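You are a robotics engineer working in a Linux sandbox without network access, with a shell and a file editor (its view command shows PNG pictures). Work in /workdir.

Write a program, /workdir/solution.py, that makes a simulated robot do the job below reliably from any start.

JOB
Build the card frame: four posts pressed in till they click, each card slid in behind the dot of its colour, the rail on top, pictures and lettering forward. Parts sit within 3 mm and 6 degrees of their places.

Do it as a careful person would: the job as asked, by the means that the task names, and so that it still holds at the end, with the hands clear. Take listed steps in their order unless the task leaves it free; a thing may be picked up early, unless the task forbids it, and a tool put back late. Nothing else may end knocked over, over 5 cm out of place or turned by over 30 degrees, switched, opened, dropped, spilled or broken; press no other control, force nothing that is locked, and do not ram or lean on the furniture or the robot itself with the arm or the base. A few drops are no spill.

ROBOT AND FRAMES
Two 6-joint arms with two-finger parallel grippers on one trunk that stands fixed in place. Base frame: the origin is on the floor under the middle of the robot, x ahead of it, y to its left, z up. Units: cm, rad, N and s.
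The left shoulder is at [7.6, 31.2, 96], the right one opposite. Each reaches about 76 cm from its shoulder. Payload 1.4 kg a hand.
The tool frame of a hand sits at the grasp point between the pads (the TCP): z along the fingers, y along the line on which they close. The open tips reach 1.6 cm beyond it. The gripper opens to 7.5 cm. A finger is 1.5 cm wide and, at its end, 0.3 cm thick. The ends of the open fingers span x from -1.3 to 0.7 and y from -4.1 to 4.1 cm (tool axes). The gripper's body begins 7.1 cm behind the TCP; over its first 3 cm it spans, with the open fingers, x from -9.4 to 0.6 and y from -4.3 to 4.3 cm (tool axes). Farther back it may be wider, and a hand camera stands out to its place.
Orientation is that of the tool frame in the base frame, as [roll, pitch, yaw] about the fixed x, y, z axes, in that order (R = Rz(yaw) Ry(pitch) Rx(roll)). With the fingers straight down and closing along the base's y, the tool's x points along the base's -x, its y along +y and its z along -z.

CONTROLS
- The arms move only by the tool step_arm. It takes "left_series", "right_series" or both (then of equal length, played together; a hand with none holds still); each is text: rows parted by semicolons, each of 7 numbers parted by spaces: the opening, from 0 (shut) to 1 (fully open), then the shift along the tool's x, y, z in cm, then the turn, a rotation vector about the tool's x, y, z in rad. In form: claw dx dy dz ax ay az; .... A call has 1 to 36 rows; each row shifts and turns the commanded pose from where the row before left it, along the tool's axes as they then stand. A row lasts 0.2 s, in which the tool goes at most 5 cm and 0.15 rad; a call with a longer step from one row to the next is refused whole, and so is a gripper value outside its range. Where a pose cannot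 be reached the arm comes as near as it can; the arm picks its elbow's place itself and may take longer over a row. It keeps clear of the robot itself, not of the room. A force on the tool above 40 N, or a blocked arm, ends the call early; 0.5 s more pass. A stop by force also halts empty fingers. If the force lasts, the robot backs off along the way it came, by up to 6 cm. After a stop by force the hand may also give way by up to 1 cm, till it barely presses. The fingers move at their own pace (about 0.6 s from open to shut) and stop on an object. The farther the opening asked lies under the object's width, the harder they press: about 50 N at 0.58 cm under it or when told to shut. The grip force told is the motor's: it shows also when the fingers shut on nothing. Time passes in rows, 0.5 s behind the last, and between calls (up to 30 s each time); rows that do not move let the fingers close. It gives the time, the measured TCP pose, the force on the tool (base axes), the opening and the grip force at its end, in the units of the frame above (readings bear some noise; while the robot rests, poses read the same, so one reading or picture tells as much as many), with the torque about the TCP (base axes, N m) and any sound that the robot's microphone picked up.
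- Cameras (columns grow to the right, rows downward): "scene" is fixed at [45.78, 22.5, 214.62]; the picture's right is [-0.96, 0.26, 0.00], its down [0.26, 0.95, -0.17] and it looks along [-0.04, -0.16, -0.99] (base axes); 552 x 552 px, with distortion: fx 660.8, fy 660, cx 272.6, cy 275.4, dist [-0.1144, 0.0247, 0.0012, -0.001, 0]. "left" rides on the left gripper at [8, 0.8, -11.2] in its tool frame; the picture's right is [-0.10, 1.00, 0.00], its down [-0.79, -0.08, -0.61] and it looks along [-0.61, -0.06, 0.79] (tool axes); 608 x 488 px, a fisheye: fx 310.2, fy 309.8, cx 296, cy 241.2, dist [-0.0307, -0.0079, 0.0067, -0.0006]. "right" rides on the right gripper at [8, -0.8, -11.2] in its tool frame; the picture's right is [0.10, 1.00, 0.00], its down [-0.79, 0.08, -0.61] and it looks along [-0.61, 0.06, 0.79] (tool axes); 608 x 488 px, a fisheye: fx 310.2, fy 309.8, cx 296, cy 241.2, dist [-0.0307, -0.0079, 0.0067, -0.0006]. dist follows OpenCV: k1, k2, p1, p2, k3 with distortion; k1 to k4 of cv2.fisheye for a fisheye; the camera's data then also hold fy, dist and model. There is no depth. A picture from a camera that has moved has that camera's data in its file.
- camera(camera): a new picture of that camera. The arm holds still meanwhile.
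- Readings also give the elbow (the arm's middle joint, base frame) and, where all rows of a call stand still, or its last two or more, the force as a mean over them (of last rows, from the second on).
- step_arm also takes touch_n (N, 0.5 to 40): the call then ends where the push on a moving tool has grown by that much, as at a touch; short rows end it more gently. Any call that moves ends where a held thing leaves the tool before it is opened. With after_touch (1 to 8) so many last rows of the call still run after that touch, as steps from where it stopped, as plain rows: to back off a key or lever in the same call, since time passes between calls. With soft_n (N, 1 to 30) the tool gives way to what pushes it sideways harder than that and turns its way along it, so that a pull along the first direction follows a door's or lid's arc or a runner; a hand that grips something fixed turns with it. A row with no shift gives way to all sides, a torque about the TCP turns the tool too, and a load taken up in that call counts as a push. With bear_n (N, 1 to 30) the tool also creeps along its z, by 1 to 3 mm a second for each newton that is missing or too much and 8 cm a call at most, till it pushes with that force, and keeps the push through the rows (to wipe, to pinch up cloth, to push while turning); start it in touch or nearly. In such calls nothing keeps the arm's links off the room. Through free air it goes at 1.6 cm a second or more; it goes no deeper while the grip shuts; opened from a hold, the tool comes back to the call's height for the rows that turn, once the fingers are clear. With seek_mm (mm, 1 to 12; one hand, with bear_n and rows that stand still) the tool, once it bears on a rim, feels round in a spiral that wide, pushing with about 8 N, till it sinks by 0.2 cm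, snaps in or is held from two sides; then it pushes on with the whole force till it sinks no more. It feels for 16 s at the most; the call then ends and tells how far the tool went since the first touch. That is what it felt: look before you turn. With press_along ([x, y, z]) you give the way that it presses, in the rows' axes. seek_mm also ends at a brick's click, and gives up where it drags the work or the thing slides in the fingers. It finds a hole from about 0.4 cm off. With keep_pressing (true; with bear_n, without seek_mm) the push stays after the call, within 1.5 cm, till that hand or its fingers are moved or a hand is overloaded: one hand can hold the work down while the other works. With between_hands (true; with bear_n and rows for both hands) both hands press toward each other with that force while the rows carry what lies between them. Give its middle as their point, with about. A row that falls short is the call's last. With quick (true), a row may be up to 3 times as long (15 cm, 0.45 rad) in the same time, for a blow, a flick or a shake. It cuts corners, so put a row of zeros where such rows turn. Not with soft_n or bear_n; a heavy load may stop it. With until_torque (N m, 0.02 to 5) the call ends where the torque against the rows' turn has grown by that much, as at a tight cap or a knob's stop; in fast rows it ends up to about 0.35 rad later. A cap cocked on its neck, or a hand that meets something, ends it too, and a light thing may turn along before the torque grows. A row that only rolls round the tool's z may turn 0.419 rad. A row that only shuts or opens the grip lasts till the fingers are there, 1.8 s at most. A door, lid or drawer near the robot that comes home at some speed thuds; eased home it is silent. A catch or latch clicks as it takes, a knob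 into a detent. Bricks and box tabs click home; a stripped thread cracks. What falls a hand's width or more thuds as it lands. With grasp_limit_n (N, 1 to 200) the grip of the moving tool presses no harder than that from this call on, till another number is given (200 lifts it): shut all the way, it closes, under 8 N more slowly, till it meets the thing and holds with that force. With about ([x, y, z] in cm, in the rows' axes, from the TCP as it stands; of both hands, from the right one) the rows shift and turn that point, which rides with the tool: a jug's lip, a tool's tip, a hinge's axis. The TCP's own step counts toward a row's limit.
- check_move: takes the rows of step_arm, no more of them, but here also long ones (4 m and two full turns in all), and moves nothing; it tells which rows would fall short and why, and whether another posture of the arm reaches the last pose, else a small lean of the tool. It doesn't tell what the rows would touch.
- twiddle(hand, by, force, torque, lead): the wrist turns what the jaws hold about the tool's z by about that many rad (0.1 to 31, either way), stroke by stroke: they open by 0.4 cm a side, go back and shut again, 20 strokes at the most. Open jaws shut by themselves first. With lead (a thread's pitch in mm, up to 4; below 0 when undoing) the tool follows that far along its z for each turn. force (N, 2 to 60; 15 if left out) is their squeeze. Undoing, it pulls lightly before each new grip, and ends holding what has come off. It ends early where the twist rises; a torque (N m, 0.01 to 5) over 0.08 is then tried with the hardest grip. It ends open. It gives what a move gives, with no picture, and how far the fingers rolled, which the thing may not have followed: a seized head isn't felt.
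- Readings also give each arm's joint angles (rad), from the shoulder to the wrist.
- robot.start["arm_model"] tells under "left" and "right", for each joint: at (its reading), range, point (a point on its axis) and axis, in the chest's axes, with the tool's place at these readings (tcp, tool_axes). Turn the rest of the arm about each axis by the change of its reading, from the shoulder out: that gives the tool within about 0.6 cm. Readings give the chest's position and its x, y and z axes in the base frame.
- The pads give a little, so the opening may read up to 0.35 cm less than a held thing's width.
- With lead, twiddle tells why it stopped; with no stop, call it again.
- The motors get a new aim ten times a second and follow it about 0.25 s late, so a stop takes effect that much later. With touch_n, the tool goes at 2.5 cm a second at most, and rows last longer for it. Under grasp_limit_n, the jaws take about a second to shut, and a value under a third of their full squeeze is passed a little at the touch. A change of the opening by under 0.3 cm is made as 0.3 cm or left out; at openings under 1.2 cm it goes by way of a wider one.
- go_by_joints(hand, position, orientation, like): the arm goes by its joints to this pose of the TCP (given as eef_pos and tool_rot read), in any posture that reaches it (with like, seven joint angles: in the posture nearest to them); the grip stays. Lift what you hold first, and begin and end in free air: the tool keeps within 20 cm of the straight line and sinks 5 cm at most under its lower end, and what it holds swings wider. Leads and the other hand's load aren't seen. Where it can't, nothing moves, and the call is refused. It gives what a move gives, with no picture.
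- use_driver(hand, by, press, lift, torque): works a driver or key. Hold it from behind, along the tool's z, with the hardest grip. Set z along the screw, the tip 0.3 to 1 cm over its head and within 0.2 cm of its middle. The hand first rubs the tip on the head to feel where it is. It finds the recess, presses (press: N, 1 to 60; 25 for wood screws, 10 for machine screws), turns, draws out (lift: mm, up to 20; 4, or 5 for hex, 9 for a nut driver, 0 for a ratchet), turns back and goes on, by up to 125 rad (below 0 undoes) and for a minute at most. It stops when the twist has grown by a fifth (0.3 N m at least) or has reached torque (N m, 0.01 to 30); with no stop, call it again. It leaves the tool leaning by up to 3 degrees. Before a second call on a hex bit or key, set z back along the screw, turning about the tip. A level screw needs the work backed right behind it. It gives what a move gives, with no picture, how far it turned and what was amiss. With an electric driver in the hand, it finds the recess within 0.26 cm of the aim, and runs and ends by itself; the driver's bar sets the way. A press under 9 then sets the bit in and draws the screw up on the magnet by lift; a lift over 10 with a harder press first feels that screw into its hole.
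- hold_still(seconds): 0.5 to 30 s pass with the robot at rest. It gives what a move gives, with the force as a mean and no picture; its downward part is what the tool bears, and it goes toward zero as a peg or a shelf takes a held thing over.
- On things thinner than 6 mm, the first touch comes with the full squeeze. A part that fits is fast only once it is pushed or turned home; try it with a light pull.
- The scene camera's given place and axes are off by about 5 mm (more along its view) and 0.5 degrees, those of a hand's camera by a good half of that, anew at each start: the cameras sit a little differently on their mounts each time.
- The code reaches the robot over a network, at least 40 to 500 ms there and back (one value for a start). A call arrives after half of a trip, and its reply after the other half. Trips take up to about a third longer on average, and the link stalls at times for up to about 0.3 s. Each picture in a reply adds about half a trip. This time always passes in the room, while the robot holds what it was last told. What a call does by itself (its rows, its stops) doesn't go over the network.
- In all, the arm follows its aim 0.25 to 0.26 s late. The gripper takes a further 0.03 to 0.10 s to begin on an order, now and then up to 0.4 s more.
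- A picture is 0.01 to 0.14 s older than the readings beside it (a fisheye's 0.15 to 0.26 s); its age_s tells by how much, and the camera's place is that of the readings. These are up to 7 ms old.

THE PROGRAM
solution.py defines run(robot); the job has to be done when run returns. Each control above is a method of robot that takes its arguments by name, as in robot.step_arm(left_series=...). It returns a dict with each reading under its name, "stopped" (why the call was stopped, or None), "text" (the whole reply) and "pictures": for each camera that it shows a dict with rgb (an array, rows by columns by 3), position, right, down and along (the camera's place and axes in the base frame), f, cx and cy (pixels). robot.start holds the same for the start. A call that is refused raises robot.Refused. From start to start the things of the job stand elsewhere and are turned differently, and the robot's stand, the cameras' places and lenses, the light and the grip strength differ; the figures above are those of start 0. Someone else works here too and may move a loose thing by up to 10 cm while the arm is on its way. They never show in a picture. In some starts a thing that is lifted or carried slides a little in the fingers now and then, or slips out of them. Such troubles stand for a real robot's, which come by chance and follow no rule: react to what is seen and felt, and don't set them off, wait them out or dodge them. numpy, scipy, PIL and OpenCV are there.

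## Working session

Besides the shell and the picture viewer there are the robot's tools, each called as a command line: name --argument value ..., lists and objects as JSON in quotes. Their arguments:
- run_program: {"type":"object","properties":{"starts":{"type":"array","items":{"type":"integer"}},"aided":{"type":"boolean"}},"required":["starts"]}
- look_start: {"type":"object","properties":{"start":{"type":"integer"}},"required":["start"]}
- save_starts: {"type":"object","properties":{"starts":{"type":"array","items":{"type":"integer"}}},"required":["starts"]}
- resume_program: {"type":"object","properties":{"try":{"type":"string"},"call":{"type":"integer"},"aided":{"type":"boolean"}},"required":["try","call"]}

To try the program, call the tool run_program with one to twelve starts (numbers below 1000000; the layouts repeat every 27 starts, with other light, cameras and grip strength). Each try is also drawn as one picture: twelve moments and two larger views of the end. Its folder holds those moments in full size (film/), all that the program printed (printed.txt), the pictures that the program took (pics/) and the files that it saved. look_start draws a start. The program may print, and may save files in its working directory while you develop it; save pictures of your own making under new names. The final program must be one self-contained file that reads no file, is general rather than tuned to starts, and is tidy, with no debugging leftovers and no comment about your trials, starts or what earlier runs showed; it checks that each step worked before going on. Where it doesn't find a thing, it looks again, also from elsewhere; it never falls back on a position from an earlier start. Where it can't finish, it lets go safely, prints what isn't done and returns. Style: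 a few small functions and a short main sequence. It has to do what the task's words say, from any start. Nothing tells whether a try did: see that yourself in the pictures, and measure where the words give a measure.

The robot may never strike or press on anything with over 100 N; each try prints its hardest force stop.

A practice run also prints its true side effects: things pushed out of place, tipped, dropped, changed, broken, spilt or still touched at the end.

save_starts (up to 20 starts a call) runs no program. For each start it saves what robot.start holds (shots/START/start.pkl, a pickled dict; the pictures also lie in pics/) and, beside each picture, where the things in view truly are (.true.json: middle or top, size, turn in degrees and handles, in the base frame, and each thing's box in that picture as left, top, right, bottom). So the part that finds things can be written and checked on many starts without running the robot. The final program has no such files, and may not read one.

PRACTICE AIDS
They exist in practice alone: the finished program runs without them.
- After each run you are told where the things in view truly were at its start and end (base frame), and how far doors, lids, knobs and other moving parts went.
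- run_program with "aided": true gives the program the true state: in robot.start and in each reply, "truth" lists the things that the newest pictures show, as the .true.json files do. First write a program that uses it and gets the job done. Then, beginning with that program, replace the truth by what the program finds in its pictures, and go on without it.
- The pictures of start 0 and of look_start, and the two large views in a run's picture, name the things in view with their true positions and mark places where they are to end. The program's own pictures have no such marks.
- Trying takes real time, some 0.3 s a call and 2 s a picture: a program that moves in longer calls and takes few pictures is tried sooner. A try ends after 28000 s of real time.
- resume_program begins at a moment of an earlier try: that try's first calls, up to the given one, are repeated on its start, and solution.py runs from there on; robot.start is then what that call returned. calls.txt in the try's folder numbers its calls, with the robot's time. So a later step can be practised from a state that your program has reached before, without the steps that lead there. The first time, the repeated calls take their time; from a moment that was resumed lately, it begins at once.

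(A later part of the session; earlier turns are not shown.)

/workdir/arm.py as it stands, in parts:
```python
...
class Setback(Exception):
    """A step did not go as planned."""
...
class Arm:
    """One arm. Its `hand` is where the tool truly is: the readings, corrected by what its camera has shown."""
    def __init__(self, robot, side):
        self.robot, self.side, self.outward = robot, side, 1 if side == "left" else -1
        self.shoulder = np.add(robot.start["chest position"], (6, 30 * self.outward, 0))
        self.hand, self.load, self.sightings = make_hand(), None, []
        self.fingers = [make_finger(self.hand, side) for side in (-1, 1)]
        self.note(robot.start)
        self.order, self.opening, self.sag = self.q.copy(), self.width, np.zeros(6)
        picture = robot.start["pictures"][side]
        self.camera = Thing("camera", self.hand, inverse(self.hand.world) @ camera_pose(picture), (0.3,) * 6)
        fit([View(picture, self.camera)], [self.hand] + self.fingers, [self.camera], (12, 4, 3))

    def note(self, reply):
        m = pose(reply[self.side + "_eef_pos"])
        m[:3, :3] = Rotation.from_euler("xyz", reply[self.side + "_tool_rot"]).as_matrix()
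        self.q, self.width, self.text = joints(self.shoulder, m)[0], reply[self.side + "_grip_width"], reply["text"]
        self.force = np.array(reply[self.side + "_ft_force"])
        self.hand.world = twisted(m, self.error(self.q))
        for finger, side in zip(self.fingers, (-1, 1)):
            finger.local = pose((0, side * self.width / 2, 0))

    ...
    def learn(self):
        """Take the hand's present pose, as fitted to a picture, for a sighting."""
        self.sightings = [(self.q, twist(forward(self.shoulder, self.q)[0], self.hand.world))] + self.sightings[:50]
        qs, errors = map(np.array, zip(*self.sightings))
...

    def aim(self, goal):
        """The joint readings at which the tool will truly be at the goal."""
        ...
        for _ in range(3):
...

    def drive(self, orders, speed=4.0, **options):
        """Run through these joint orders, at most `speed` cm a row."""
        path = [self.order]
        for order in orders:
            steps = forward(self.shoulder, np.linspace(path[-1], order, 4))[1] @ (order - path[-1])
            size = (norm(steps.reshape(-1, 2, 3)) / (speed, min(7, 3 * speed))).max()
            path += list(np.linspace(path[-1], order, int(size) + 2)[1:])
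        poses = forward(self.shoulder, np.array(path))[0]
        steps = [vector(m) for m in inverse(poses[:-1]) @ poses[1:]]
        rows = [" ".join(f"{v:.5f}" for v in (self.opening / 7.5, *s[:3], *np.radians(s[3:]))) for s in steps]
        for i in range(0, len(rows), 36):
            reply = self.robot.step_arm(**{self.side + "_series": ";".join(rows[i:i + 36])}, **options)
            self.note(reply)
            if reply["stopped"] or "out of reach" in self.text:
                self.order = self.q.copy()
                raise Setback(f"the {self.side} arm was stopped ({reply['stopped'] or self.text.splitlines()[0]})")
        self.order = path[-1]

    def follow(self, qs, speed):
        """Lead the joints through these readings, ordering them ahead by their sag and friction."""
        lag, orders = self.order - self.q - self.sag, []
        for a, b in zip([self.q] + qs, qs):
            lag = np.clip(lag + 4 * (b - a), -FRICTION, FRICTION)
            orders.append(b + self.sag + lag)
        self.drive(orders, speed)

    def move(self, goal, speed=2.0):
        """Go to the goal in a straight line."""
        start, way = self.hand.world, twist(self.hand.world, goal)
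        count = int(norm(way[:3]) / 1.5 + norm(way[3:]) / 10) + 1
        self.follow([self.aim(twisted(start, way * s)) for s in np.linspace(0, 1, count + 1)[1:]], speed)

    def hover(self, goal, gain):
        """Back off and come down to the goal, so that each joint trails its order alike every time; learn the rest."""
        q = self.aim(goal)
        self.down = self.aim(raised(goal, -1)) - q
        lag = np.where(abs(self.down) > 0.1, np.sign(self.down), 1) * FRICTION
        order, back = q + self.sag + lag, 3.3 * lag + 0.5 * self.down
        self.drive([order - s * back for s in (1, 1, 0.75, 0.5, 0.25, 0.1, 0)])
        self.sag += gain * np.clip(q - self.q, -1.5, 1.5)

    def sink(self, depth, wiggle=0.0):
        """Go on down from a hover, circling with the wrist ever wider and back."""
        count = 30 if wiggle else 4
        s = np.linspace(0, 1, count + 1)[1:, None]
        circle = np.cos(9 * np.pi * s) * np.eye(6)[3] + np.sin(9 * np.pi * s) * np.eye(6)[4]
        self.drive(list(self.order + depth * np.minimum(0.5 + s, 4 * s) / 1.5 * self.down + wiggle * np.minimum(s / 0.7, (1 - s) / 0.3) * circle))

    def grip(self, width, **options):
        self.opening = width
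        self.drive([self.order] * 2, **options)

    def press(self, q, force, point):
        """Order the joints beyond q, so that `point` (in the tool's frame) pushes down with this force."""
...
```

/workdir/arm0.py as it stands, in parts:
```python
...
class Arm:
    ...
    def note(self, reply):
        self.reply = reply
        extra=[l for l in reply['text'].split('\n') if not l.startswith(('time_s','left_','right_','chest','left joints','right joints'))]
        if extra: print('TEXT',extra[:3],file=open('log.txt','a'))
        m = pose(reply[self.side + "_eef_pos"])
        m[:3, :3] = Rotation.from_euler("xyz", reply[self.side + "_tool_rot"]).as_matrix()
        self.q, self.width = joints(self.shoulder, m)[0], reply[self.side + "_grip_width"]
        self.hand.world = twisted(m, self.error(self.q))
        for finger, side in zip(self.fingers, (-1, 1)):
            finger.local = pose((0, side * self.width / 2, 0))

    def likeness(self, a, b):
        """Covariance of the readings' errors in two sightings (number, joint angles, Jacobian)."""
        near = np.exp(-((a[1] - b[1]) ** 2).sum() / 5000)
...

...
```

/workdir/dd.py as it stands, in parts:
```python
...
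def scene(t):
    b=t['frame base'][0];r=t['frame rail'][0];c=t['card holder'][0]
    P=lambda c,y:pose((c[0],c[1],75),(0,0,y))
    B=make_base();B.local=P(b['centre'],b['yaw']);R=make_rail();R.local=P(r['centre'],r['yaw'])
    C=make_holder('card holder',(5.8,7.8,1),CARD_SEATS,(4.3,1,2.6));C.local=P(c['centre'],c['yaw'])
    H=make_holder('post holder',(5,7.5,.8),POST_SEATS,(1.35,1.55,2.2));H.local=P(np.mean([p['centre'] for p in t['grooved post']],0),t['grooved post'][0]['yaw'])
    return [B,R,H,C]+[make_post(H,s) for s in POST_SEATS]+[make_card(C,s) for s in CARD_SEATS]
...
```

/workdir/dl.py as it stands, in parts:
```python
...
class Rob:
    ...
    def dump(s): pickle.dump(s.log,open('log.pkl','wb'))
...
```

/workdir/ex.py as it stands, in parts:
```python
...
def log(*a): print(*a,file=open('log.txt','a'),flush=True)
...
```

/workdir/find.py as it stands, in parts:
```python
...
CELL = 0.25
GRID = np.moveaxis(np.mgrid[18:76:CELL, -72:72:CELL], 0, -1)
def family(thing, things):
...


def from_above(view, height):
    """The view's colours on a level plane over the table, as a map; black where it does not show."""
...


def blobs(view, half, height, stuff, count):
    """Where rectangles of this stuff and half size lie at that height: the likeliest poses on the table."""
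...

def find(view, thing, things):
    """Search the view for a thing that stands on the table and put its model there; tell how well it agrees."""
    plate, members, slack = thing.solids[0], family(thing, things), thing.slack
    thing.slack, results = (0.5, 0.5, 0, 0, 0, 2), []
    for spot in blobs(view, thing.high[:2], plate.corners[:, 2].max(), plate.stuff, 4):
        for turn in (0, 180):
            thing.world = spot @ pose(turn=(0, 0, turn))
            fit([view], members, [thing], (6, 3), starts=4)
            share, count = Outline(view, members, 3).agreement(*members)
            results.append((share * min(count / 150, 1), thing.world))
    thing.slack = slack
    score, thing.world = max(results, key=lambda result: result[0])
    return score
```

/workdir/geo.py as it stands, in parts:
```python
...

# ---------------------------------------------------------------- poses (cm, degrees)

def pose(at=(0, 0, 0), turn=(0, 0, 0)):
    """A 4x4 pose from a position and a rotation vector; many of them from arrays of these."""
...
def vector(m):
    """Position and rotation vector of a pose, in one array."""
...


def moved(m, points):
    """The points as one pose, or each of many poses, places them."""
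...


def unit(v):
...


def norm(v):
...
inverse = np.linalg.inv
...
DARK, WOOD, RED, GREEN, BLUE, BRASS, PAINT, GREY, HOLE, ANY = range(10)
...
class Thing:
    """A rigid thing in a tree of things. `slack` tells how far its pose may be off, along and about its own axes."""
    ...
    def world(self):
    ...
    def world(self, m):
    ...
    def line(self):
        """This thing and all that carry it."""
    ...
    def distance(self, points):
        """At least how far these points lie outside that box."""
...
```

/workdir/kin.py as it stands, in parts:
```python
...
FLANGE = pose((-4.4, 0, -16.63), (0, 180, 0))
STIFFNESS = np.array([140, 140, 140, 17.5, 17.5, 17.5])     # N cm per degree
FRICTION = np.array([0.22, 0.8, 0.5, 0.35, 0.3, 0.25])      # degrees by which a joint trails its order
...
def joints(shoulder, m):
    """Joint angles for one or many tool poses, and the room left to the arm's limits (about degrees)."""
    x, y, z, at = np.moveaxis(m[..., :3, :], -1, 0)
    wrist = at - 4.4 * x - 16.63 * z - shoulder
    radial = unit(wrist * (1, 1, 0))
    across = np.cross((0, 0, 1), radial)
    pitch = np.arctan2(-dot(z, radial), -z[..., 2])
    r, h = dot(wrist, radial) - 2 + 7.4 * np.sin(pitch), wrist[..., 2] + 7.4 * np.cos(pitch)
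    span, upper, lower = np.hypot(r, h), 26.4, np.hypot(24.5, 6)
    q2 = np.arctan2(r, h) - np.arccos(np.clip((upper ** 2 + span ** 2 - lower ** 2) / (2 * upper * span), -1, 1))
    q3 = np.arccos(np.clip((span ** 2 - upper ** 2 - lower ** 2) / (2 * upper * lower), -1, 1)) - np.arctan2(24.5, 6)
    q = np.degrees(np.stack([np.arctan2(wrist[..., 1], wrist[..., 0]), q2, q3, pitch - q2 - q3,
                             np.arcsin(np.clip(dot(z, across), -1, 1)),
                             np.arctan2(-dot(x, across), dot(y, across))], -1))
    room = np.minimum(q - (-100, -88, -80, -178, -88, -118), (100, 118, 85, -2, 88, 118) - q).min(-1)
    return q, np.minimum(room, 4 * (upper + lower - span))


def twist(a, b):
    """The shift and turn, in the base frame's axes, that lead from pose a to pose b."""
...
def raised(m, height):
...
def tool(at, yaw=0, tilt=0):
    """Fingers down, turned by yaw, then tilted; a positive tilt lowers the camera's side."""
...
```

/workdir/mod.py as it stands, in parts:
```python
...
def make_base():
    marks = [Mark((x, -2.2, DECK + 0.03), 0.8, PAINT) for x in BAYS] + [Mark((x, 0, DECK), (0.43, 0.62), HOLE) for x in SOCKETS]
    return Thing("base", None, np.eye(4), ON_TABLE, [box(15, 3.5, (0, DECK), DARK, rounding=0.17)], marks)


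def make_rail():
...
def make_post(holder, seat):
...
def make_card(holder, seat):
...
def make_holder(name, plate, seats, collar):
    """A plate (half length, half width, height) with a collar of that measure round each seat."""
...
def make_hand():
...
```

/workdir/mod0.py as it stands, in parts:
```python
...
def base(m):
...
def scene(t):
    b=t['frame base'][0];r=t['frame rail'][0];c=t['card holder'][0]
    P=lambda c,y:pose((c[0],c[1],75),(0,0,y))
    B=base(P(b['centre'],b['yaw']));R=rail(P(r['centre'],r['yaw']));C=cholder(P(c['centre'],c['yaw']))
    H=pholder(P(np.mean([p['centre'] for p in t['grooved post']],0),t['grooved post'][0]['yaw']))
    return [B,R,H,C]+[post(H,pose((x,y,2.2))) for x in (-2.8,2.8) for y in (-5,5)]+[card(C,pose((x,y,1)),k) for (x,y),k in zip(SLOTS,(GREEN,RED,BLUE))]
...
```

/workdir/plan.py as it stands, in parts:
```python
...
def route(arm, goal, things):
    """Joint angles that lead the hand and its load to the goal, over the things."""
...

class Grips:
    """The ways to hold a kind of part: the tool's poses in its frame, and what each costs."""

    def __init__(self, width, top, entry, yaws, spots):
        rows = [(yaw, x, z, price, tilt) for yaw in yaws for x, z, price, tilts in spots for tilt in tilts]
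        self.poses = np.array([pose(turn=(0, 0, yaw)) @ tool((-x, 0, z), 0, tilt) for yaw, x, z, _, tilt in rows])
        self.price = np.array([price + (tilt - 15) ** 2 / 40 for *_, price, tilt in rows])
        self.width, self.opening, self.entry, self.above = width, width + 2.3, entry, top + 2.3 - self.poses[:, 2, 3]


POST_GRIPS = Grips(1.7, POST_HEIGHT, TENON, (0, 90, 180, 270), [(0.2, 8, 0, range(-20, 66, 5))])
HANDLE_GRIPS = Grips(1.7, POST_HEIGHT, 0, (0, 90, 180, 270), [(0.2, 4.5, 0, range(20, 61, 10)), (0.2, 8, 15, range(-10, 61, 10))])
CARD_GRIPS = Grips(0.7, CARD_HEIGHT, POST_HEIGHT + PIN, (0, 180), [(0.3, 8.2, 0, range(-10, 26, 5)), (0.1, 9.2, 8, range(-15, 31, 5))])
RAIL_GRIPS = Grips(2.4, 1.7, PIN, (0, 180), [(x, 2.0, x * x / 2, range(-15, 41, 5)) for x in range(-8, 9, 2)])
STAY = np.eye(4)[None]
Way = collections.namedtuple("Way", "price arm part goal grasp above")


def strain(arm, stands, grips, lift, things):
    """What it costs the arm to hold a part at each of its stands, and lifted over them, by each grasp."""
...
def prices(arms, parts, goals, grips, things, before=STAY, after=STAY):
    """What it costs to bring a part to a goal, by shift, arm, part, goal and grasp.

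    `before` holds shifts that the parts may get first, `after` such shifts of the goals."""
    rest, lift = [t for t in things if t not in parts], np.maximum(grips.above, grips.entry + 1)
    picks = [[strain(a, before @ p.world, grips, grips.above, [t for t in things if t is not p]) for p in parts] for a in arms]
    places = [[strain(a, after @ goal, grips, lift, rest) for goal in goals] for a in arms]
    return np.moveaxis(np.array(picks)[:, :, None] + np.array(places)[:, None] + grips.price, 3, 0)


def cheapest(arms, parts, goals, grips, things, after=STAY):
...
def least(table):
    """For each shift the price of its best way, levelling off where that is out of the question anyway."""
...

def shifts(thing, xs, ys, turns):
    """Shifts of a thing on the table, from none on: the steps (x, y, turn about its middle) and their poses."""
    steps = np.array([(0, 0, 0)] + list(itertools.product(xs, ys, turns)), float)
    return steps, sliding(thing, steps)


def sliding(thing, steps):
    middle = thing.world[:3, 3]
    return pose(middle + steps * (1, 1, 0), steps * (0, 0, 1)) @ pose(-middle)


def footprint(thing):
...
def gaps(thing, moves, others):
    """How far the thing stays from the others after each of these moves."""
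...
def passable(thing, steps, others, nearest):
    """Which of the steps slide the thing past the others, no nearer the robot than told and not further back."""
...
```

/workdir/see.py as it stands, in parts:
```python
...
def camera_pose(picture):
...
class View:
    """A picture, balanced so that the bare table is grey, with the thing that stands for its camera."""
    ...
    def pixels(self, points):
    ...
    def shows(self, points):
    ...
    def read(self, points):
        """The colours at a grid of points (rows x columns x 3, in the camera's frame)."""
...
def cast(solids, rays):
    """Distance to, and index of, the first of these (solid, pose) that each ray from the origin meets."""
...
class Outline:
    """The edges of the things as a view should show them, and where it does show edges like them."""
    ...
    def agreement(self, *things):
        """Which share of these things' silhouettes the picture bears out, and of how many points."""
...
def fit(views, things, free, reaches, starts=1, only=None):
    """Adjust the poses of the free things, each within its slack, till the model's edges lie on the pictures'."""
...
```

```bash
cd /workdir && python3 - <<'E'
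s=open('kin.py').read()
s=s.replace('''STIFFNESS =''','''LOWEST, HIGHEST = np.array([-100, -88, -66, -178, -88, -118]), np.array([100, 118, 85, -2, 88, 118])
STIFFNESS =''')
s=s.replace("room = np.minimum(q - (-100, -88, -80, -178, -88, -118), (100, 118, 85, -2, 88, 118) - q).min(-1)","room = np.minimum(np.delete(q - LOWEST, 2, -1).min(-1), (HIGHEST - q).min(-1))")
open('kin.py','w').write(s)
s=open('arm.py').read()
s=s.replace("        for order in orders:\n            steps","        for order in np.clip(orders, LOWEST, HIGHEST):\n            steps")
s=s.replace('''        self.q, self.width, self.text = joints(self.shoulder, m)[0], reply[self.side + "_grip_width"], reply["text"]
        self.force = np.array(reply[self.side + "_ft_force"])
''','''        self.q, self.width = joints(self.shoulder, m)[0], reply[self.side + "_grip_width"]
        self.clicked |= "snap" in reply["text"]
        self.force = np.array(reply[self.side + "_ft_force"])  # DEV
        extra = [l for l in reply["text"].splitlines() if not l.startswith(("time_s", "left_", "right_", "chest", "left joints", "right joints"))]  # DEV
        self.time = reply["time_s"]  # DEV
        if extra and self.sightings: log("TEXT", extra)  # DEV
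''')
s=s.replace("self.hand, self.load, self.sightings = make_hand(), None, []","self.hand, self.load, self.clicked, self.sightings = make_hand(), None, False, []")
s=s.replace('''"out of reach" in self.text:''','''"out of reach" in reply["text"]:''')
s=s.replace('''({reply['stopped'] or self.text.splitlines()[0]})")''','''({reply['stopped'] or 'out of reach'})")''')
s=s.replace("def follow(self, qs, speed):","def follow(self, qs, speed, **options):").replace("self.drive(orders, speed)\n","self.drive(orders, speed, **options)\n")
s=s.replace("def move(self, goal, speed=2.0):","def move(self, goal, speed=2.0, **options):").replace("count + 1)[1:]], speed)","count + 1)[1:]], speed, **options)")
a=s.index("    def sink(");b=s.index("    def grip(")
s=s[:a]+'''    def sink(self, depth):
        """Go on down from a hover."""
        self.drive([self.order + self.aim(raised(self.hand.world, -depth)) - self.q], 0.3)

'''+s[b:]
s=s.replace('''        self.down = self.aim(raised(goal, -1)) - q
        lag = np.where(abs(self.down) > 0.1, np.sign(self.down), 1) * FRICTION
        order, back = q + self.sag + lag, 3.3 * lag + 0.5 * self.down
''','''        down = self.aim(raised(goal, -1)) - q
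        lag = np.where(abs(down) > 0.1, np.sign(down), 1) * FRICTION
        order, back = q + self.sag + lag, 3.3 * lag + 0.5 * down
''')
s=s.replace('''    def grip(self, width, **options):
        self.opening = width
        self.drive([self.order] * 2, **options)
''','''    def grip(self, width):
        self.opening = width
        self.drive([self.order] * 2)
''')
open('arm.py','w').write(s)
s=open('geo.py').read()
s=s.replace("# ---------------------------------------------------------------- poses","def log(*a): print(*a, file=open('log.txt', 'a'), flush=True)  # DEV\nnp.set_printoptions(precision=2, suppress=True, linewidth=200)  # DEV\n# ---------------------------------------------------------------- poses")
open('geo.py','w').write(s)
s=open('find.py').read()
a=s.index("def find(")
s=s[:a]+'''def agreement(view, things, *members):
    """How well the view bears out these things, from 0 to 1; less where little of them shows."""
    share, count = Outline(view, things, 3).agreement(*members)
    return share * min(count / 50, 1)


def find(view, thing, things):
    """Search the view for a thing that stands on the table; if it is there, put its model there."""
    plate, members, slack = thing.solids[0], family(thing, things), thing.slack
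    others, results = [t for t in things if t not in members], [(0.68, thing.world)]
    thing.slack = (0.5, 0.5, 0, 0, 0, 2)
    for spot in blobs(view, thing.high[:2], plate.corners[:, 2].max(), plate.stuff, 4):
        for turn in (0, 180):
            thing.world = spot @ pose(turn=(0, 0, turn))
            fit([view], things, [thing], (6, 3), starts=4, only=thing)
            if all(t.distance(moved(thing.world, (0, 0, 0.5))) > 0 for t in others):
                results.append((agreement(view, things, *members), thing.world))
    log("find", thing.name, np.array([r[0] for r in results]))  # DEV
    best = int(np.argmax([score for score, _ in results]))
    thing.slack, thing.world = slack, results[best][1]
    return best > 0


def colours(views, things, thing, xs, ys, zs):
    """The colours at those points of a grid on the thing which the views show unhidden."""
    seen = []
    for view in views:
        eye = inverse(view.eye)
        points = moved(eye @ thing.world, list(itertools.product(xs, ys, zs)))
        depth = cast([(s, eye @ t.world) for t in things for s in t.solids], unit(points))[0]
        seen += list(view.read(points[None])[0][view.shows(points) & (depth > norm(points) - 0.1)])
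    if len(seen) < 4:
        raise Unseen
    return np.array(seen)
'''
open('find.py','w').write(s)
E
cat > job.py <<'E'
from plan import *

# ---------------------------------------------------------------- the bench

LOOKOUTS = [(0, (25, 18, 97), -15), (1, (25, -18, 97), 15), (0, (28, 48, 98), 0), (1, (28, -48, 98), 0)]


class Bench:
    """The two arms, and what is known of the things on the table."""

    def __init__(self, robot):
        self.robot, self.arms = robot, [Arm(robot, side) for side in ("left", "right")]
        self.camera = Thing("camera", None, camera_pose(robot.start["pictures"]["scene"]), (0.5, 0.5, 0.8, 0.5, 0.5, 0.5))
        self.base, self.rail = make_base(), make_rail()
        self.post_holder = make_holder("post holder", (5, 7.5, 0.8), POST_SEATS, (1.35, 1.55, 2.2))
        self.card_holder = make_holder("card holder", (5.8, 7.8, 1), CARD_SEATS, (4.3, 1, 2.6))
        self.posts = [make_post(self.post_holder, seat) for seat in POST_SEATS]
        self.cards = [make_card(self.card_holder, seat) for seat in CARD_SEATS]
        self.things = [self.base, self.rail, self.post_holder, self.card_holder] + self.posts + self.cards
        self.stages, self.may_shift = [], [self.base, self.card_holder]

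    def loose(self):
        return [t for t in self.things if t.parent is None]

    def park(self, *arms):
        for arm in arms:
            rest = tool((24, 47 * arm.outward, 102), 0, 10)
            if norm(twist(arm.hand.world, rest)[:3]) > 4:
                arm.follow(route(arm, rest, self.things), 4.5)

    def travel(self, arm, goal):
        self.park(*[other for other in self.arms if other is not arm])
        arm.follow(route(arm, goal, self.things), 3.5 if arm.load else 4.5)

    def look(self, arm, *wanted):
        """Fit the hand, its load, the loose things and the wanted ones to a picture, which must bear the wanted out."""
        view, scene = arm.view(), self.things + [arm.hand] + arm.fingers
        before = arm.hand.world  # DEV
        if arm.load:
            self.follow_load(arm, view, scene)
        fit([view], scene, [arm.hand], (16, 8) if arm.sightings else (40, 16, 8), starts=4)
        fit([view], scene, [t for t in scene if t in (arm.hand, arm.load, *self.loose(), *wanted)], (4, 3))
        outline = Outline(view, scene, 3)
        shot(arm, outline, self, before, wanted)  # DEV
        for thing in wanted:
            if outline.agreement(*family(thing.line()[-1], self.things))[0] < 0.6 or outline.agreement(thing)[0] < 0.5:
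                raise Setback(f"the {thing.name} is not where it was")
        if outline.agreement(*[t for t in self.things if t is not arm.load])[0] > 0.6:
            arm.learn()
        return view

    def follow_load(self, arm, view, scene):
        """Fit the load's pose in the hand, searching widely if it has slid."""
        load, slack = arm.load, arm.load.slack
        fit([view], scene, [load], (12, 5), starts=8, only=load)

    def lookout(self, index):
        arm, at, yaw = LOOKOUTS[index]
        self.travel(self.arms[arm], tool(at, yaw, 25))
        return self.look(self.arms[arm])

    def survey(self):
        """Make sure of every loose thing: from above, and then from the hands for as long as one is missing."""
        self.park(*self.arms)
        view, missing = View(self.robot.camera(camera="scene")["pictures"]["scene"], self.camera), self.loose()
        fit([view], self.things, [self.camera], (10, 4, 3), starts=4)
        for index in range(len(LOOKOUTS) + 1):
            missing = [t for t in missing if agreement(view, self.things, *family(t, self.things)) < 0.75
                       and not find(view, t, self.things)]
            shot(None, Outline(view, self.things, 3), self, None, ())  # DEV
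            if not missing:
                return
            if index < len(LOOKOUTS):
                view = self.lookout(index)
        raise Setback("cannot find the " + " or the ".join(t.name for t in missing))


# ---------------------------------------------------------------- what goes where

Task = collections.namedtuple("Task", "name parts seats grips")
HALF_TURN = pose(turn=(0, 0, 180))


def read_marks(bench):
    """Tell the colours of dots and cards and which way cards and rail face, and list the tasks."""
    samples = collections.defaultdict(list)
    for index in (0, 1):
        view = bench.lookout(index)
        for key, thing, grid in marks(bench):
            samples[key] += colours(view, bench.things, thing, *grid)
    log({k: (len(v), np.mean(v, 0).round(2) if v else 0) for k, v in samples.items()})  # DEV

    def brightness(key):
        return np.mean(samples[key], 0)[1] if len(samples[key]) > 3 else np.nan

    for n, card in enumerate(bench.cards):
        side = max((-1, 1), key=lambda s: len(samples["face", n, s]))
        if (brightness(("face", n, side)) > 0.3) != (side < 0):
            card.local = card.local @ HALF_TURN
    side = max((-1, 1), key=lambda s: len(samples["plate", s]))
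    if (brightness(("plate", side)) > 1.3 * brightness(("wood", side))) != (side < 0):
        bench.rail.local = bench.rail.local @ HALF_TURN
    paint = np.array([[likeness(np.array(samples[kind, n]))[:, RED:BLUE + 1].mean(0) for n in range(3)] for kind in ("dot", "rim")])
    log(paint)  # DEV
    order = max(itertools.permutations(range(3)), key=lambda p: (unit(paint[0]) * unit(paint[1][list(p)])).sum())
    posts = [Task("a post", bench.posts, [pose((x, 0, DECK)) @ turn for turn in (STAY[0], HALF_TURN)], POST_GRIPS) for x in SOCKETS]
    cards = [Task("the " + ("red", "green", "blue")[paint[0, bay].argmax()] + " card", [bench.cards[n]],
                  [pose((BAYS[bay], 0, DECK))], CARD_GRIPS) for bay, n in enumerate(order)]
    bench.stages = [posts, cards, [Task("the rail", [bench.rail], [pose((0, 0, DECK + POST_HEIGHT))], RAIL_GRIPS)]]
    bench.nearest = min(footprint(t)[:, 0].min() for t in bench.loose())


def marks(bench):
    """Where to read colours: a key, the thing, and the x, y and z of a grid of points on it."""
    spread = np.linspace(-1, 1, 7)
    for n, card in enumerate(bench.cards):
        yield ("dot", n), bench.base, (BAYS[n] + 0.4 * spread, -2.2 + 0.4 * spread, [DECK])
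        yield ("rim", n), card, (3.2 * spread, 0.1 * spread, [CARD_HEIGHT])
        for side in (-1, 1):
            yield ("face", n, side), card, (2.6 * spread, [0.35 * side], 6 + 3.4 * spread)
    for side in (-1, 1):
        yield ("plate", side), bench.rail, (4 * spread, [1.2 * side], 0.85 + 0.3 * spread)
        yield ("wood", side), bench.rail, ((-12, -10, -8, 8, 10, 12), [1.2 * side], 0.85 + 0.3 * spread)


def open_parts(bench, task):
    """The parts that may still serve for a task."""
    held = [arm.load for arm in bench.arms if arm.load in task.parts]
    return held or [p for p in task.parts if p not in bench.done]


def best_way(bench, task):
    return cheapest(bench.arms, open_parts(bench, task), bench.base.world @ np.array(task.seats), task.grips, bench.things)


def toil(bench, thing, moves):
    """What the open tasks would cost, the later stages counting less, if the thing got each of these moves."""
    total = 0
    for n, stage in enumerate(filter(None, bench.stages)):
        for task in stage:
            parts = open_parts(bench, task)
            table = prices(bench.arms, parts, bench.base.world @ np.array(task.seats), task.grips, bench.things,
                           moves if thing in parts[0].line() else STAY, moves if thing is bench.base else STAY)
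            total = total + least(table) * (0.4 if n else 1)
    return total


# ---------------------------------------------------------------- handling


def take_hold(bench, way, grips):
    """Close the fingers on a part where it stands."""
    arm, part = way.arm, way.part
    arm.opening = grips.opening
    bench.travel(arm, raised(part.world @ way.grasp, way.above + 1))
    bench.look(arm, part)
    if norm(twist(arm.hand.world, part.world @ way.grasp)[:2]) > 0.5:
        arm.hover(raised(part.world @ way.grasp, way.above), 1)
    arm.move(raised(part.world @ way.grasp, 0.7), 1.5, touch_n=15)
    bench.look(arm, part)
    for height in (0.4, 0, 0):
        arm.hover(raised(part.world @ way.grasp, height), 0.9)
        log("miss", twist(raised(part.world @ way.grasp, height), arm.hand.world))  # DEV
        if not height and norm(twist(arm.hand.world, part.world @ way.grasp)[:3]) < 0.25:
            break
    arm.grip(0)
    log("width", arm.width)  # DEV
    if abs(arm.width + 0.1 - abs(way.grasp[:3, 1]) @ (part.high - part.low)) > 0.3:
        raise Setback(f"the fingers did not close on the {part.name}")


def pick(bench, way, grips):
    arm, part = way.arm, way.part
    take_hold(bench, way, grips)
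    bench.look(arm, part)
    off, across = vector(inverse(part.world @ way.grasp) @ arm.hand.world), abs(way.grasp[:3, 1])
    log("grasp off", off)  # DEV
    arm.load, arm.clicked, part.parent, part.slack = part, False, arm.hand, np.r_[0.12 - 0.08 * across, 0.3 + 1.7 * across]
    part.local = inverse(way.grasp @ pose(off[:3] * (1, 0, 1), off[3:] * (0, 1, 0)))
    arm.move(raised(arm.hand.world, 3), 1)


def let_go(arm, grips, above):
    arm.load = None
    arm.grip(grips.opening)
    arm.move(raised(arm.hand.world, above))


def level(m):
    """The pose on the table that is nearest to this one."""
    return pose((m[0, 3], m[1, 3], TABLE), (0, 0, np.degrees(np.arctan2(m[1, 0], m[0, 0]))))


def settle(bench, arm, thing):
    """See where a thing that was just let go has come to stand."""
    thing.slack = (0.8, 0.8, 0, 0, 0, 3)
    try:
        bench.look(arm, thing)
    finally:
        thing.slack = ON_TABLE


def drag(bench, thing, move, handles, grips):
    """Slide a thing over the table by a part that stands in it."""
    way = min((cheapest(bench.arms, [h], [h.world], grips, bench.things, move[None]) for h in handles), key=lambda w: w.price)
    arm, goal = way.arm, move @ thing.world
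    log("DRAG", thing.name, vector(thing.world), vector(goal), way.price, arm.side, vector(way.grasp))  # DEV
    take_hold(bench, way, grips)
    hold = inverse(thing.world) @ arm.hand.world
    arm.move(goal @ hold, 0.8)
    log("lag", arm.order - arm.q, arm.force, twist(goal @ hold, arm.hand.world))  # DEV
    arm.drive([arm.order + arm.aim(goal @ hold) - arm.q], 0.5)
    thing.world = level(arm.hand.world @ inverse(hold))
    arm.drive([arm.aim(thing.world @ hold) + arm.sag], 0.5)
    thing.world = level(arm.hand.world @ inverse(hold))
    log("dragged", vector(thing.world))  # DEV
    let_go(arm, grips, way.above)
    settle(bench, arm, thing)
    log("stands", vector(thing.world))  # DEV


def set_rail_aside(bench, frame):
    """Lay the rail on bare table, from where it can be brought onto a frame that stands at `frame`."""
    rail, view = bench.rail, bench.lookout(2)
    top = from_above(view, 0)
    bare = (top.max(-1) < 1.25 * top.min(-1)) & (top[..., 1] > 0.5)
    cv2.imwrite("bare.png", np.vstack([np.clip(top[..., ::-1] * 150, 0, 255), np.dstack([bare * 255] * 3)]).astype(np.uint8))  # DEV
    bare = cv2.blur(bare.astype(np.float32), (13, 13)) > 0.9
    x, y = rail.world[:2, 3]
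    moves = sliding(rail, steps_of(bench.nearest - x + np.arange(1, 16, 1.5), np.arange(20, 70, 2.5) - y,
                                   [a + b for a in (0, 180) for b in range(-30, 31, 10)])[1:])
    points = moved(moves, footprint(rail))
    cells = np.clip((points[..., :2] - GRID[0, 0]) / CELL, 0, np.array(bare.shape) - 1).astype(int)
    moves = moves[bare[cells[..., 0], cells[..., 1]].all(1) & (points[..., 0].min(1) > bench.nearest)
                  & (gaps(rail, moves, [t for t in bench.loose() if t is not rail]) > 2.5)]
    log("spots", len(moves))  # DEV
    if not len(moves):
        return
    seat = frame @ bench.stages[-1][0].seats[0]
    price = (least(prices(bench.arms, [rail], [rail.world], RAIL_GRIPS, bench.things, after=moves)) + 0.2 * moves[:, 1] @ rail.world[:, 3]
             + least(prices(bench.arms, [rail], [seat], RAIL_GRIPS, [bench.post_holder], before=moves)))
    goal = moves[price.argmin()] @ rail.world
    way = cheapest(bench.arms, [rail], [rail.world], RAIL_GRIPS, bench.things, moves[price.argmin()][None])
    log("ASIDE", vector(goal), way.price, vector(way.grasp))  # DEV
    pick(bench, way, RAIL_GRIPS)
    put_down(bench, way.arm, goal)


def put_down(bench, arm, goal):
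    part = arm.load
    bench.travel(arm, raised(goal, 2.5) @ inverse(part.local))
    bench.look(arm)
    arm.hover(raised(goal, 1.2) @ inverse(part.local), 1)
    arm.hover(raised(goal, 0.6) @ inverse(part.local), 0.7)
    arm.sink(1.4)
    log("down", vector(part.world), arm.force)  # DEV
    part.parent, part.local = None, level(part.world)
    let_go(arm, RAIL_GRIPS, 4)
    settle(bench, arm, part)


def shift(bench, thing, steps, handles, grips, worth):
    """Slide a thing by the one of these steps that eases the open tasks most, if that is worth it."""
    others = [t for t in bench.loose() if t is not thing]
    movable = thing is bench.base and bench.rail.parent is None and bench.rail in bench.may_move
    steps = steps[passable(thing, steps, [t for t in others if t is not bench.rail or not movable], bench.nearest - 3)]
    moves = sliding(thing, steps)
    hold = np.min([least(prices(bench.arms, [h], [h.world], grips, bench.things, after=moves))
                   + 3 * norm(h.local[:2, 3]) for h in handles], 0)
    price = toil(bench, thing, moves) + (worth + 0.3 * hold + 0.5 * norm(steps * (1, 1, 0.2))) * steps.any(1)
    free = np.where(passable(thing, steps, others, bench.nearest - 3), price, np.inf)
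    log("shift", thing.name, price[0], price.min(), steps[price.argmin()], free.min(), steps[free.argmin()])  # DEV
    if free.min() > price.min() + 30:
        set_rail_aside(bench, moves[price.argmin()] @ thing.world)
        bench.may_move.remove(bench.rail)
        return shift(bench, thing, steps, handles, grips, worth)
    if free.argmin():
        drag(bench, thing, moves[free.argmin()], handles, grips)
    return free.argmin() > 0


def bring_in_reach(bench, stage):
    """Draw the base, and if need be the card holder a little, to where the arms can do the tasks."""
    handles = [p for p in bench.posts if p in bench.done]
    if handles and max(best_way(bench, task).price for task in stage) > 15:
        shift(bench, bench.base, steps_of(np.arange(-18, 1, 1.5), np.arange(-9, 10, 1.5), range(-24, 25, 8)), handles, HANDLE_GRIPS, 5)
    handles = [c for c in bench.cards if c.parent is bench.card_holder]
    if stage[0].grips is CARD_GRIPS and bench.card_holder in bench.may_move and max(best_way(bench, task).price for task in stage) > 40:
        if shift(bench, bench.card_holder, steps_of(range(-4, 1), (-1, 0, 1), range(-18, 19, 6)), handles, CARD_GRIPS, 30):
            bench.may_move.remove(bench.card_holder)


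def thread(bench, arm, seat, grips):
    """Bring the load over its seat and lower it, again and again if it meets a rim, till it has entered."""
    part = arm.load

    def goal(x, y, height):
        return bench.base.world @ pose((x, y, height)) @ seat @ inverse(part.local)

    def feet():
        """Where the ends of the part's foot are, from where they belong."""
        ends = np.array([(part.low[0] + 0.85, 0, part.low[2]), (part.high[0] - 0.85, 0, part.low[2])])
        return moved(inverse(bench.base.world) @ part.world, ends) - moved(seat, ends)

    bench.travel(arm, goal(0, 0, grips.rims[0] + 1.5))
    bench.look(arm, bench.base)
    log("in hand", vector(inverse(part.local)))  # DEV
    arm.hover(goal(0, 0, grips.rims[0] + 0.9), 1)
    for attempt in range(20):
        aside = 0.05 * np.sqrt(max(attempt - 2, 0)) * np.array([np.cos(2.4 * attempt), np.sin(2.4 * attempt)])
        for _ in range(3):
            arm.hover(goal(*aside, grips.rims[0] + 0.45), 0.6)
            log("hover", aside, feet().ravel())  # DEV
            if norm(feet()[:, :2] - aside).max() < 0.12:
                break
        for rim in grips.rims:
            arm.sink(feet()[:, 2].max() - rim + 0.7)
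            log("sunk", feet().ravel(), arm.force)  # DEV
            if feet()[:, 2].max() > rim - 0.25:
                break
        bench.look(arm, bench.base)
        log("seen", feet().ravel(), vector(inverse(part.local)))  # DEV
        if feet()[:, 2].max() < grips.rims[-1] - 0.25 and norm(feet()[:, :2]).max() < 0.3:
            return goal, feet
        arm.move(raised(arm.hand.world, grips.rims[0] + 0.4 - feet()[:, 2].min()), 1)
    raise Setback(f"the {part.name} does not go in")


def push_home(bench, arm, seat, grips, goal, feet):
    part = arm.load
    arm.move(goal(0, 0, 0), 1.5, touch_n=18)
    log("home", feet().ravel(), arm.force)  # DEV
    for force in grips.forces:
        arm.press(arm.aim(goal(0, 0, 0)), force, moved(part.local, (0, 0, part.low[2])))
        log("press", force, feet().ravel(), arm.force)  # DEV
        if part not in bench.posts:
            bench.look(arm, bench.base)
            log("seen", feet().ravel())  # DEV
        home = arm.clicked if part in bench.posts else feet()[:, 2].max() < 0.2
        if home:
            break
    arm.press(arm.aim(goal(0, 0, 0)), 0, np.zeros(3))
    if not home:
        raise Setback(f"the {part.name} does not go home")


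def fit_next(bench, stage):
    """Put the part that is easiest now in its place."""
    bring_in_reach(bench, stage)
    ways = [best_way(bench, task) for task in stage]
    way, task = min(zip(ways, stage), key=lambda pair: pair[0].price + 4 * abs(pair[1].seats[0][0, 3]) * (not bench.done))
    arm, part, seat = way.arm, way.part, task.seats[way.goal]
    log("TASK", task.name, seat[0, 3], arm.side, way.price, vector(way.grasp), "t", arm.time)  # DEV
    pick(bench, way, task.grips)
    push_home(bench, arm, seat, task.grips, *thread(bench, arm, seat, task.grips))
    part.parent, part.local, part.slack = bench.base, seat, (0.05, 0.05, 0.3, 0.5, 0.5, 0.5)
    let_go(arm, task.grips, way.above)
    bench.look(arm, part)
    off = vector(inverse(seat) @ part.local)
    log("placed", off)  # DEV
    if abs(off[2]) > 0.3:
        raise Setback(f"{task.name} does not sit right")
    part.local, part.slack = seat, SEATED
    bench.done.append(part)
    stage.remove(task)


def run(robot):
    bench = Bench(robot)
    try:
        bench.survey()
        read_marks(bench)
        for stage in bench.stages:
            while stage:
                fit_next(bench, stage)
        bench.lookout(0)
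        bench.lookout(1)
        bench.park(*bench.arms)
    except Setback as trouble:
        print("Not done:", trouble)
E
python3 - <<'E'
s=open('/workdir/job.py').read()
s=s.replace("self.stages, self.may_shift = [], [self.base, self.card_holder]","self.stages, self.done, self.may_move, self.nearest = [], [], [self.rail, self.card_holder], None")
open('/workdir/job.py','w').write(s)
s=open('/workdir/find.py').read()
a=s.index("def colours(")
s=s[:a]+'''def colours(view, things, thing, xs, ys, zs):
    """The colours at those points of a grid on the thing which the view shows unhidden."""
    eye = inverse(view.camera.world)
    points = moved(eye @ thing.world, list(itertools.product(xs, ys, zs)))
    depth = cast([(s, eye @ t.world) for t in things for s in t.solids], unit(points))[0]
    return list(view.read(points[None])[0][view.shows(points) & (depth > norm(points) - 0.1)])
'''
open('/workdir/find.py','w').write(s)
s=open('/workdir/plan.py').read()
a=s.index('class Grips');b=s.index('STAY =')
s=s[:a]+'''class Grips:
    """How a kind of part is handled: the tool's poses in its frame with their prices, the heights over its seat
    at which it has rims to pass, and the forces that push it home."""

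    def __init__(self, width, top, rims, forces, yaws, spots):
        rows = [(yaw, x, z, price, tilt) for yaw in yaws for x, z, price, tilts in spots for tilt in tilts]
        self.poses = np.array([pose(turn=(0, 0, yaw)) @ tool((-x, 0, z), 0, tilt) for yaw, x, z, _, tilt in rows])
        self.price = np.array([price + (tilt - 15) ** 2 / 40 for *_, price, tilt in rows])
        self.width, self.opening, self.above = width, width + 2.3, top + 2.3 - self.poses[:, 2, 3]
        self.rims, self.forces = rims, forces


POST_GRIPS = Grips(1.7, POST_HEIGHT, [TENON], (12, 18, 24, 30, 35), (0, 90, 180, 270), [(0.2, 8, 0, range(-20, 66, 5))])
HANDLE_GRIPS = Grips(1.7, POST_HEIGHT, [0], (), (0, 90, 180, 270),
                     [(0.2, 4.5, 0, range(20, 61, 10)), (0.2, 8, 15, range(-10, 61, 10))])
CARD_GRIPS = Grips(0.7, CARD_HEIGHT, [POST_HEIGHT + PIN, POST_HEIGHT], (3, 7), (0, 180),
                   [(0.3, 8.2, 0, range(-10, 26, 5)), (0.1, 9.2, 8, range(-15, 31, 5))])
RAIL_GRIPS = Grips(2.4, 1.7, [PIN], (5, 12, 20), (0, 180), [(x, 2.0, x * x / 2, range(-15, 41, 5)) for x in range(-8, 9, 2)])
'''+s[b:]
s=s.replace("grips.entry + 1","grips.rims[0] + 1")
a=s.index('def shifts(');b=s.index('def sliding')
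s=s[:a]+'''def steps_of(xs, ys, turns):
    """Steps on the table (x, y and a turn about the thing's middle), the first being none."""
    return np.array([(0, 0, 0)] + list(itertools.product(xs, ys, turns)), float)


'''+s[b:]
open('/workdir/plan.py','w').write(s)
E
cat > hook.py <<'E'
N_SHOT = [0]
def shot(arm, o, bench, before, wanted):
    import pickle
    N_SHOT[0] += 1
    view, k = o.view, 2
    im = cv2.resize(np.ascontiguousarray(np.asarray(view.data['rgb'])[:, :, :3]), None, fx=k, fy=k, interpolation=cv2.INTER_CUBIC)
    if len(o.point):
        j = (o.weight * np.exp(-o.offset ** 2 / 8)).argmax(1); n = np.arange(len(j))
        for p, d, w in zip((view.pixels(o.point) + .5) * k - .5, o.offset[n, j], o.weight[n, j]):
            cv2.circle(im, (int(p[0] * 16), int(p[1] * 16)), 16, (0, 0, 255) if w < .12 else (0, 255, 0) if abs(d) < .8 else (255, 0, 0), -1, shift=4)
    cv2.imwrite('%03d.jpg' % N_SHOT[0], im[:, :, ::-1])
    pickle.dump(dict(pic=view.data, things=[(t.name, t.world, t.parent.name if t.parent else None) for t in bench.things], cam=view.camera.world,
                     hand=arm and arm.hand.world, q=arm and arm.q, width=arm and arm.width, load=arm and arm.load and bench.things.index(arm.load)), open('%03d.pkl' % N_SHOT[0], 'wb'))
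    log('look', N_SHOT[0], arm and arm.side[0], 't%d' % (arm.time if arm else 0), '%.2f %d' % o.agreement(*bench.things),
        *['%s %.2f %d' % (t.name, *o.agreement(t)) for t in (*wanted, *([arm.load] if arm and arm.load else []))], *(['jump', twist(before, arm.hand.world)] if arm else []))
E
cat > build.py <<'E'
import re,sys
dev='final' not in sys.argv
out=open('head.txt').read()
for n in ('geo','mod','see','find','kin','arm','plan','job'):
    s=open(n+'.py').read()
    s=re.sub(r'^from (geo|mod|see|find|kin|arm|plan) import \*\n','',s,flags=re.M)
    if not dev: s=''.join(l for l in s.splitlines(True) if not l.rstrip().endswith('# DEV'))
    out+=s.strip('\n')+'\n\n\n'
if dev: out+=open('hook.py').read()
open('solution.py','w').write(out.rstrip('\n')+'\n')
E
echo '"""Build the card frame."""' > head.txt; python3 build.py; python3 -m pyflakes solution.py 2>&1 | head; python3 -c "import solution"
```

```text
python3.13: No module named pyflakes
```

```bash
cd /workdir && sed -i 's/None, np.eye(4), ON_TABLE/None, NOWHERE, ON_TABLE/' mod.py && sed -i 's/^FIXED = /NOWHERE = pose((0, 0, 1000))\nFIXED = /' mod.py && python3 build.py
```

```text
(no output)
```

run_program --starts '[2,5]' --aided true

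```text
start 2: the program crashed; ended at 61 s after 31 calls; force stops 0; side effects: none; picture: runs/014_start2/film.png
truly, at the start (base frame, cm): frame base middle [46.5, 6.4, 76.1], turned -87.0 degrees; prize card middle [46.2, -21.9, 81.1], turned -103.0 degrees; prize card middle [41.0, -18.2, 81.1], turned -103.0 degrees; prize card middle [34.6, -19.2, 81.1], turned -103.0 degrees; frame rail middle [34.1, 6.9, 75.8], turned -82.0 degrees; grooved post middle [38.0, 35.7, 82.4], turned -103.0 degrees; grooved post middle [47.7, 33.4, 82.4], turned -103.0 degrees; grooved post middle [36.7, 30.2, 82.4], turned -103.0 degrees; grooved post middle [46.4, 28.0, 82.4], turned -103.0 degrees; card holder middle [40.7, -19.4, 76.3], turned -103.0 degrees; post holder middle [42.2, 31.8, 76.1], turned -103.0 degrees; block battery middle [58.5, -8.5, 75.8], turned -90.0 degrees; plastic drawer tag middle [57.0, -18.0, 75.3], turned -90.0 degrees; battery tester test button middle [62.7, 1.0, 77.8], slid to -0.0 (shut 0.0, open 0.3); block battery middle [63.5, -8.5, 75.8], turned -90.0 degrees; tag printer clear button middle [62.4, -18.2, 78.8], slid to -0.0 (shut 0.0, open 0.3)
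truly, at the end (base frame, cm): frame base middle [46.5, 6.4, 76.1], turned -87.0 degrees; prize card middle [46.2, -21.9, 81.1], turned -103.0 degrees; prize card middle [41.0, -18.2, 81.1], turned -103.0 degrees; prize card middle [34.6, -19.2, 81.1], turned -103.0 degrees; frame rail middle [34.1, 6.9, 75.8], turned -82.0 degrees; grooved post middle [38.0, 35.7, 82.4], turned -103.0 degrees; grooved post middle [47.7, 33.4, 82.4], turned -103.0 degrees; grooved post middle [36.7, 30.2, 82.4], turned -103.0 degrees; grooved post middle [46.3, 10.6, 82.5], turned 92.0 degrees; colored pencil middle [64.0, 16.4, 83.3], turned 0.0 degrees; colored pencil middle [66.5, 12.1, 83.3], turned 0.0 degrees; battery tester test button middle [62.7, 1.0, 77.8], slid to -0.0 (shut 0.0, open 0.3); pencil cup middle [66.5, 15.0, 79.0], turned 0.0 degrees; colored pencil middle [69.0, 16.5, 83.3], turned 0.0 degrees; post holder middle [42.2, 31.8, 76.1], turned -103.0 degrees; battery tester middle [66.5, 1.0, 76.7], turned -90.0 degrees
truly, parts that move: battery tester test button slides from 0 (shut) to 3 (open) mm: -0 at the start, -0 to -0 on the way, -0 at the end; tag printer clear button slides from 0 (shut) to 3 (open) mm: -0 at the start, -0 to -0 on the way, -0 at the end; tag printer print button slides from 0 (shut) to 3 (open) mm: -0 at the start, -0 to -0 on the way, -0 at the end
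Traceback (most recent call last):
  File "solution.py", line 1091, in run
    fit_next(bench, stage)
    ~~~~~~~~^^^^^^^^^^^^^^
  File "solution.py", line 1081, in fit_next
    stage.remove(task)
    ~~~~~~~~~~~~^^^^^^
ValueError: The truth value of an array with more than one element is ambiguous. Use a.any() or a.all()

start 5: the program crashed; ended at 63 s after 36 calls; force stops 0; side effects: none; picture: runs/014_start5/film.png
truly, at the start (base frame, cm): frame base middle [52.2, -3.5, 76.1], turned -98.0 degrees; prize card middle [50.7, -28.6, 81.1], turned -83.0 degrees; prize card middle [44.4, -26.9, 81.1], turned -83.0 degrees; prize card middle [38.8, -30.0, 81.1], turned -83.0 degrees; frame rail middle [36.8, -3.8, 75.8], turned -92.0 degrees; grooved post middle [42.2, 25.0, 82.4], turned -78.0 degrees; grooved post middle [52.0, 27.1, 82.4], turned -78.0 degrees; grooved post middle [43.3, 19.5, 82.4], turned -78.0 degrees; grooved post middle [53.1, 21.6, 82.4], turned -78.0 degrees; card holder middle [44.6, -28.1, 76.3], turned -83.0 degrees; block battery middle [63.5, -18.5, 75.8], turned -90.0 degrees; plastic drawer tag middle [62.0, -28.0, 75.3], turned -90.0 degrees; battery tester test button middle [67.7, -9.0, 77.8], slid to -0.0 (shut 0.0, open 0.3); post holder middle [47.7, 23.3, 76.1], turned -78.0 degrees; block battery middle [68.5, -18.5, 75.8], turned -90.0 degrees; tag printer clear button middle [67.4, -28.2, 78.8], slid to -0.0 (shut 0.0, open 0.3)
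truly, at the end (base frame, cm): frame base middle [52.2, -3.5, 76.1], turned -98.0 degrees; prize card middle [50.7, -28.6, 81.1], turned -83.0 degrees; prize card middle [44.4, -26.9, 81.1], turned -83.0 degrees; prize card middle [38.8, -30.0, 81.1], turned -83.0 degrees; frame rail middle [36.8, -3.8, 75.8], turned -92.0 degrees; grooved post middle [42.2, 25.0, 82.4], turned -78.0 degrees; grooved post middle [52.0, 27.1, 82.4], turned -78.0 degrees; grooved post middle [52.7, 0.6, 82.5], turned -98.0 degrees; grooved post middle [53.1, 21.6, 82.4], turned -78.0 degrees; colored pencil middle [69.0, 6.4, 83.3], turned 0.0 degrees; colored pencil middle [71.5, 2.1, 83.3], turned 0.0 degrees; battery tester test button middle [67.7, -9.0, 77.8], slid to -0.0 (shut 0.0, open 0.3); pencil cup middle [71.5, 5.0, 79.0], turned 0.0 degrees; colored pencil middle [74.0, 6.5, 83.3], turned 0.0 degrees; battery tester middle [71.5, -9.0, 76.7], turned -90.0 degrees; block battery middle [63.5, -18.5, 75.8], turned -90.0 degrees
truly, parts that move: battery tester test button slides from 0 (shut) to 3 (open) mm: -0 at the start, -0 to -0 on the way, -0 at the end; tag printer clear button slides from 0 (shut) to 3 (open) mm: -0 at the start, -0 to -0 on the way, -0 at the end
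Traceback (most recent call last):
  File "solution.py", line 1091, in run
    fit_next(bench, stage)
    ~~~~~~~~^^^^^^^^^^^^^^
  File "solution.py", line 1081, in fit_next
    stage.remove(task)
    ~~~~~~~~~~~~^^^^^^
ValueError: The truth value of an array with more than one element is ambiguous. Use a.any() or a.all()
```

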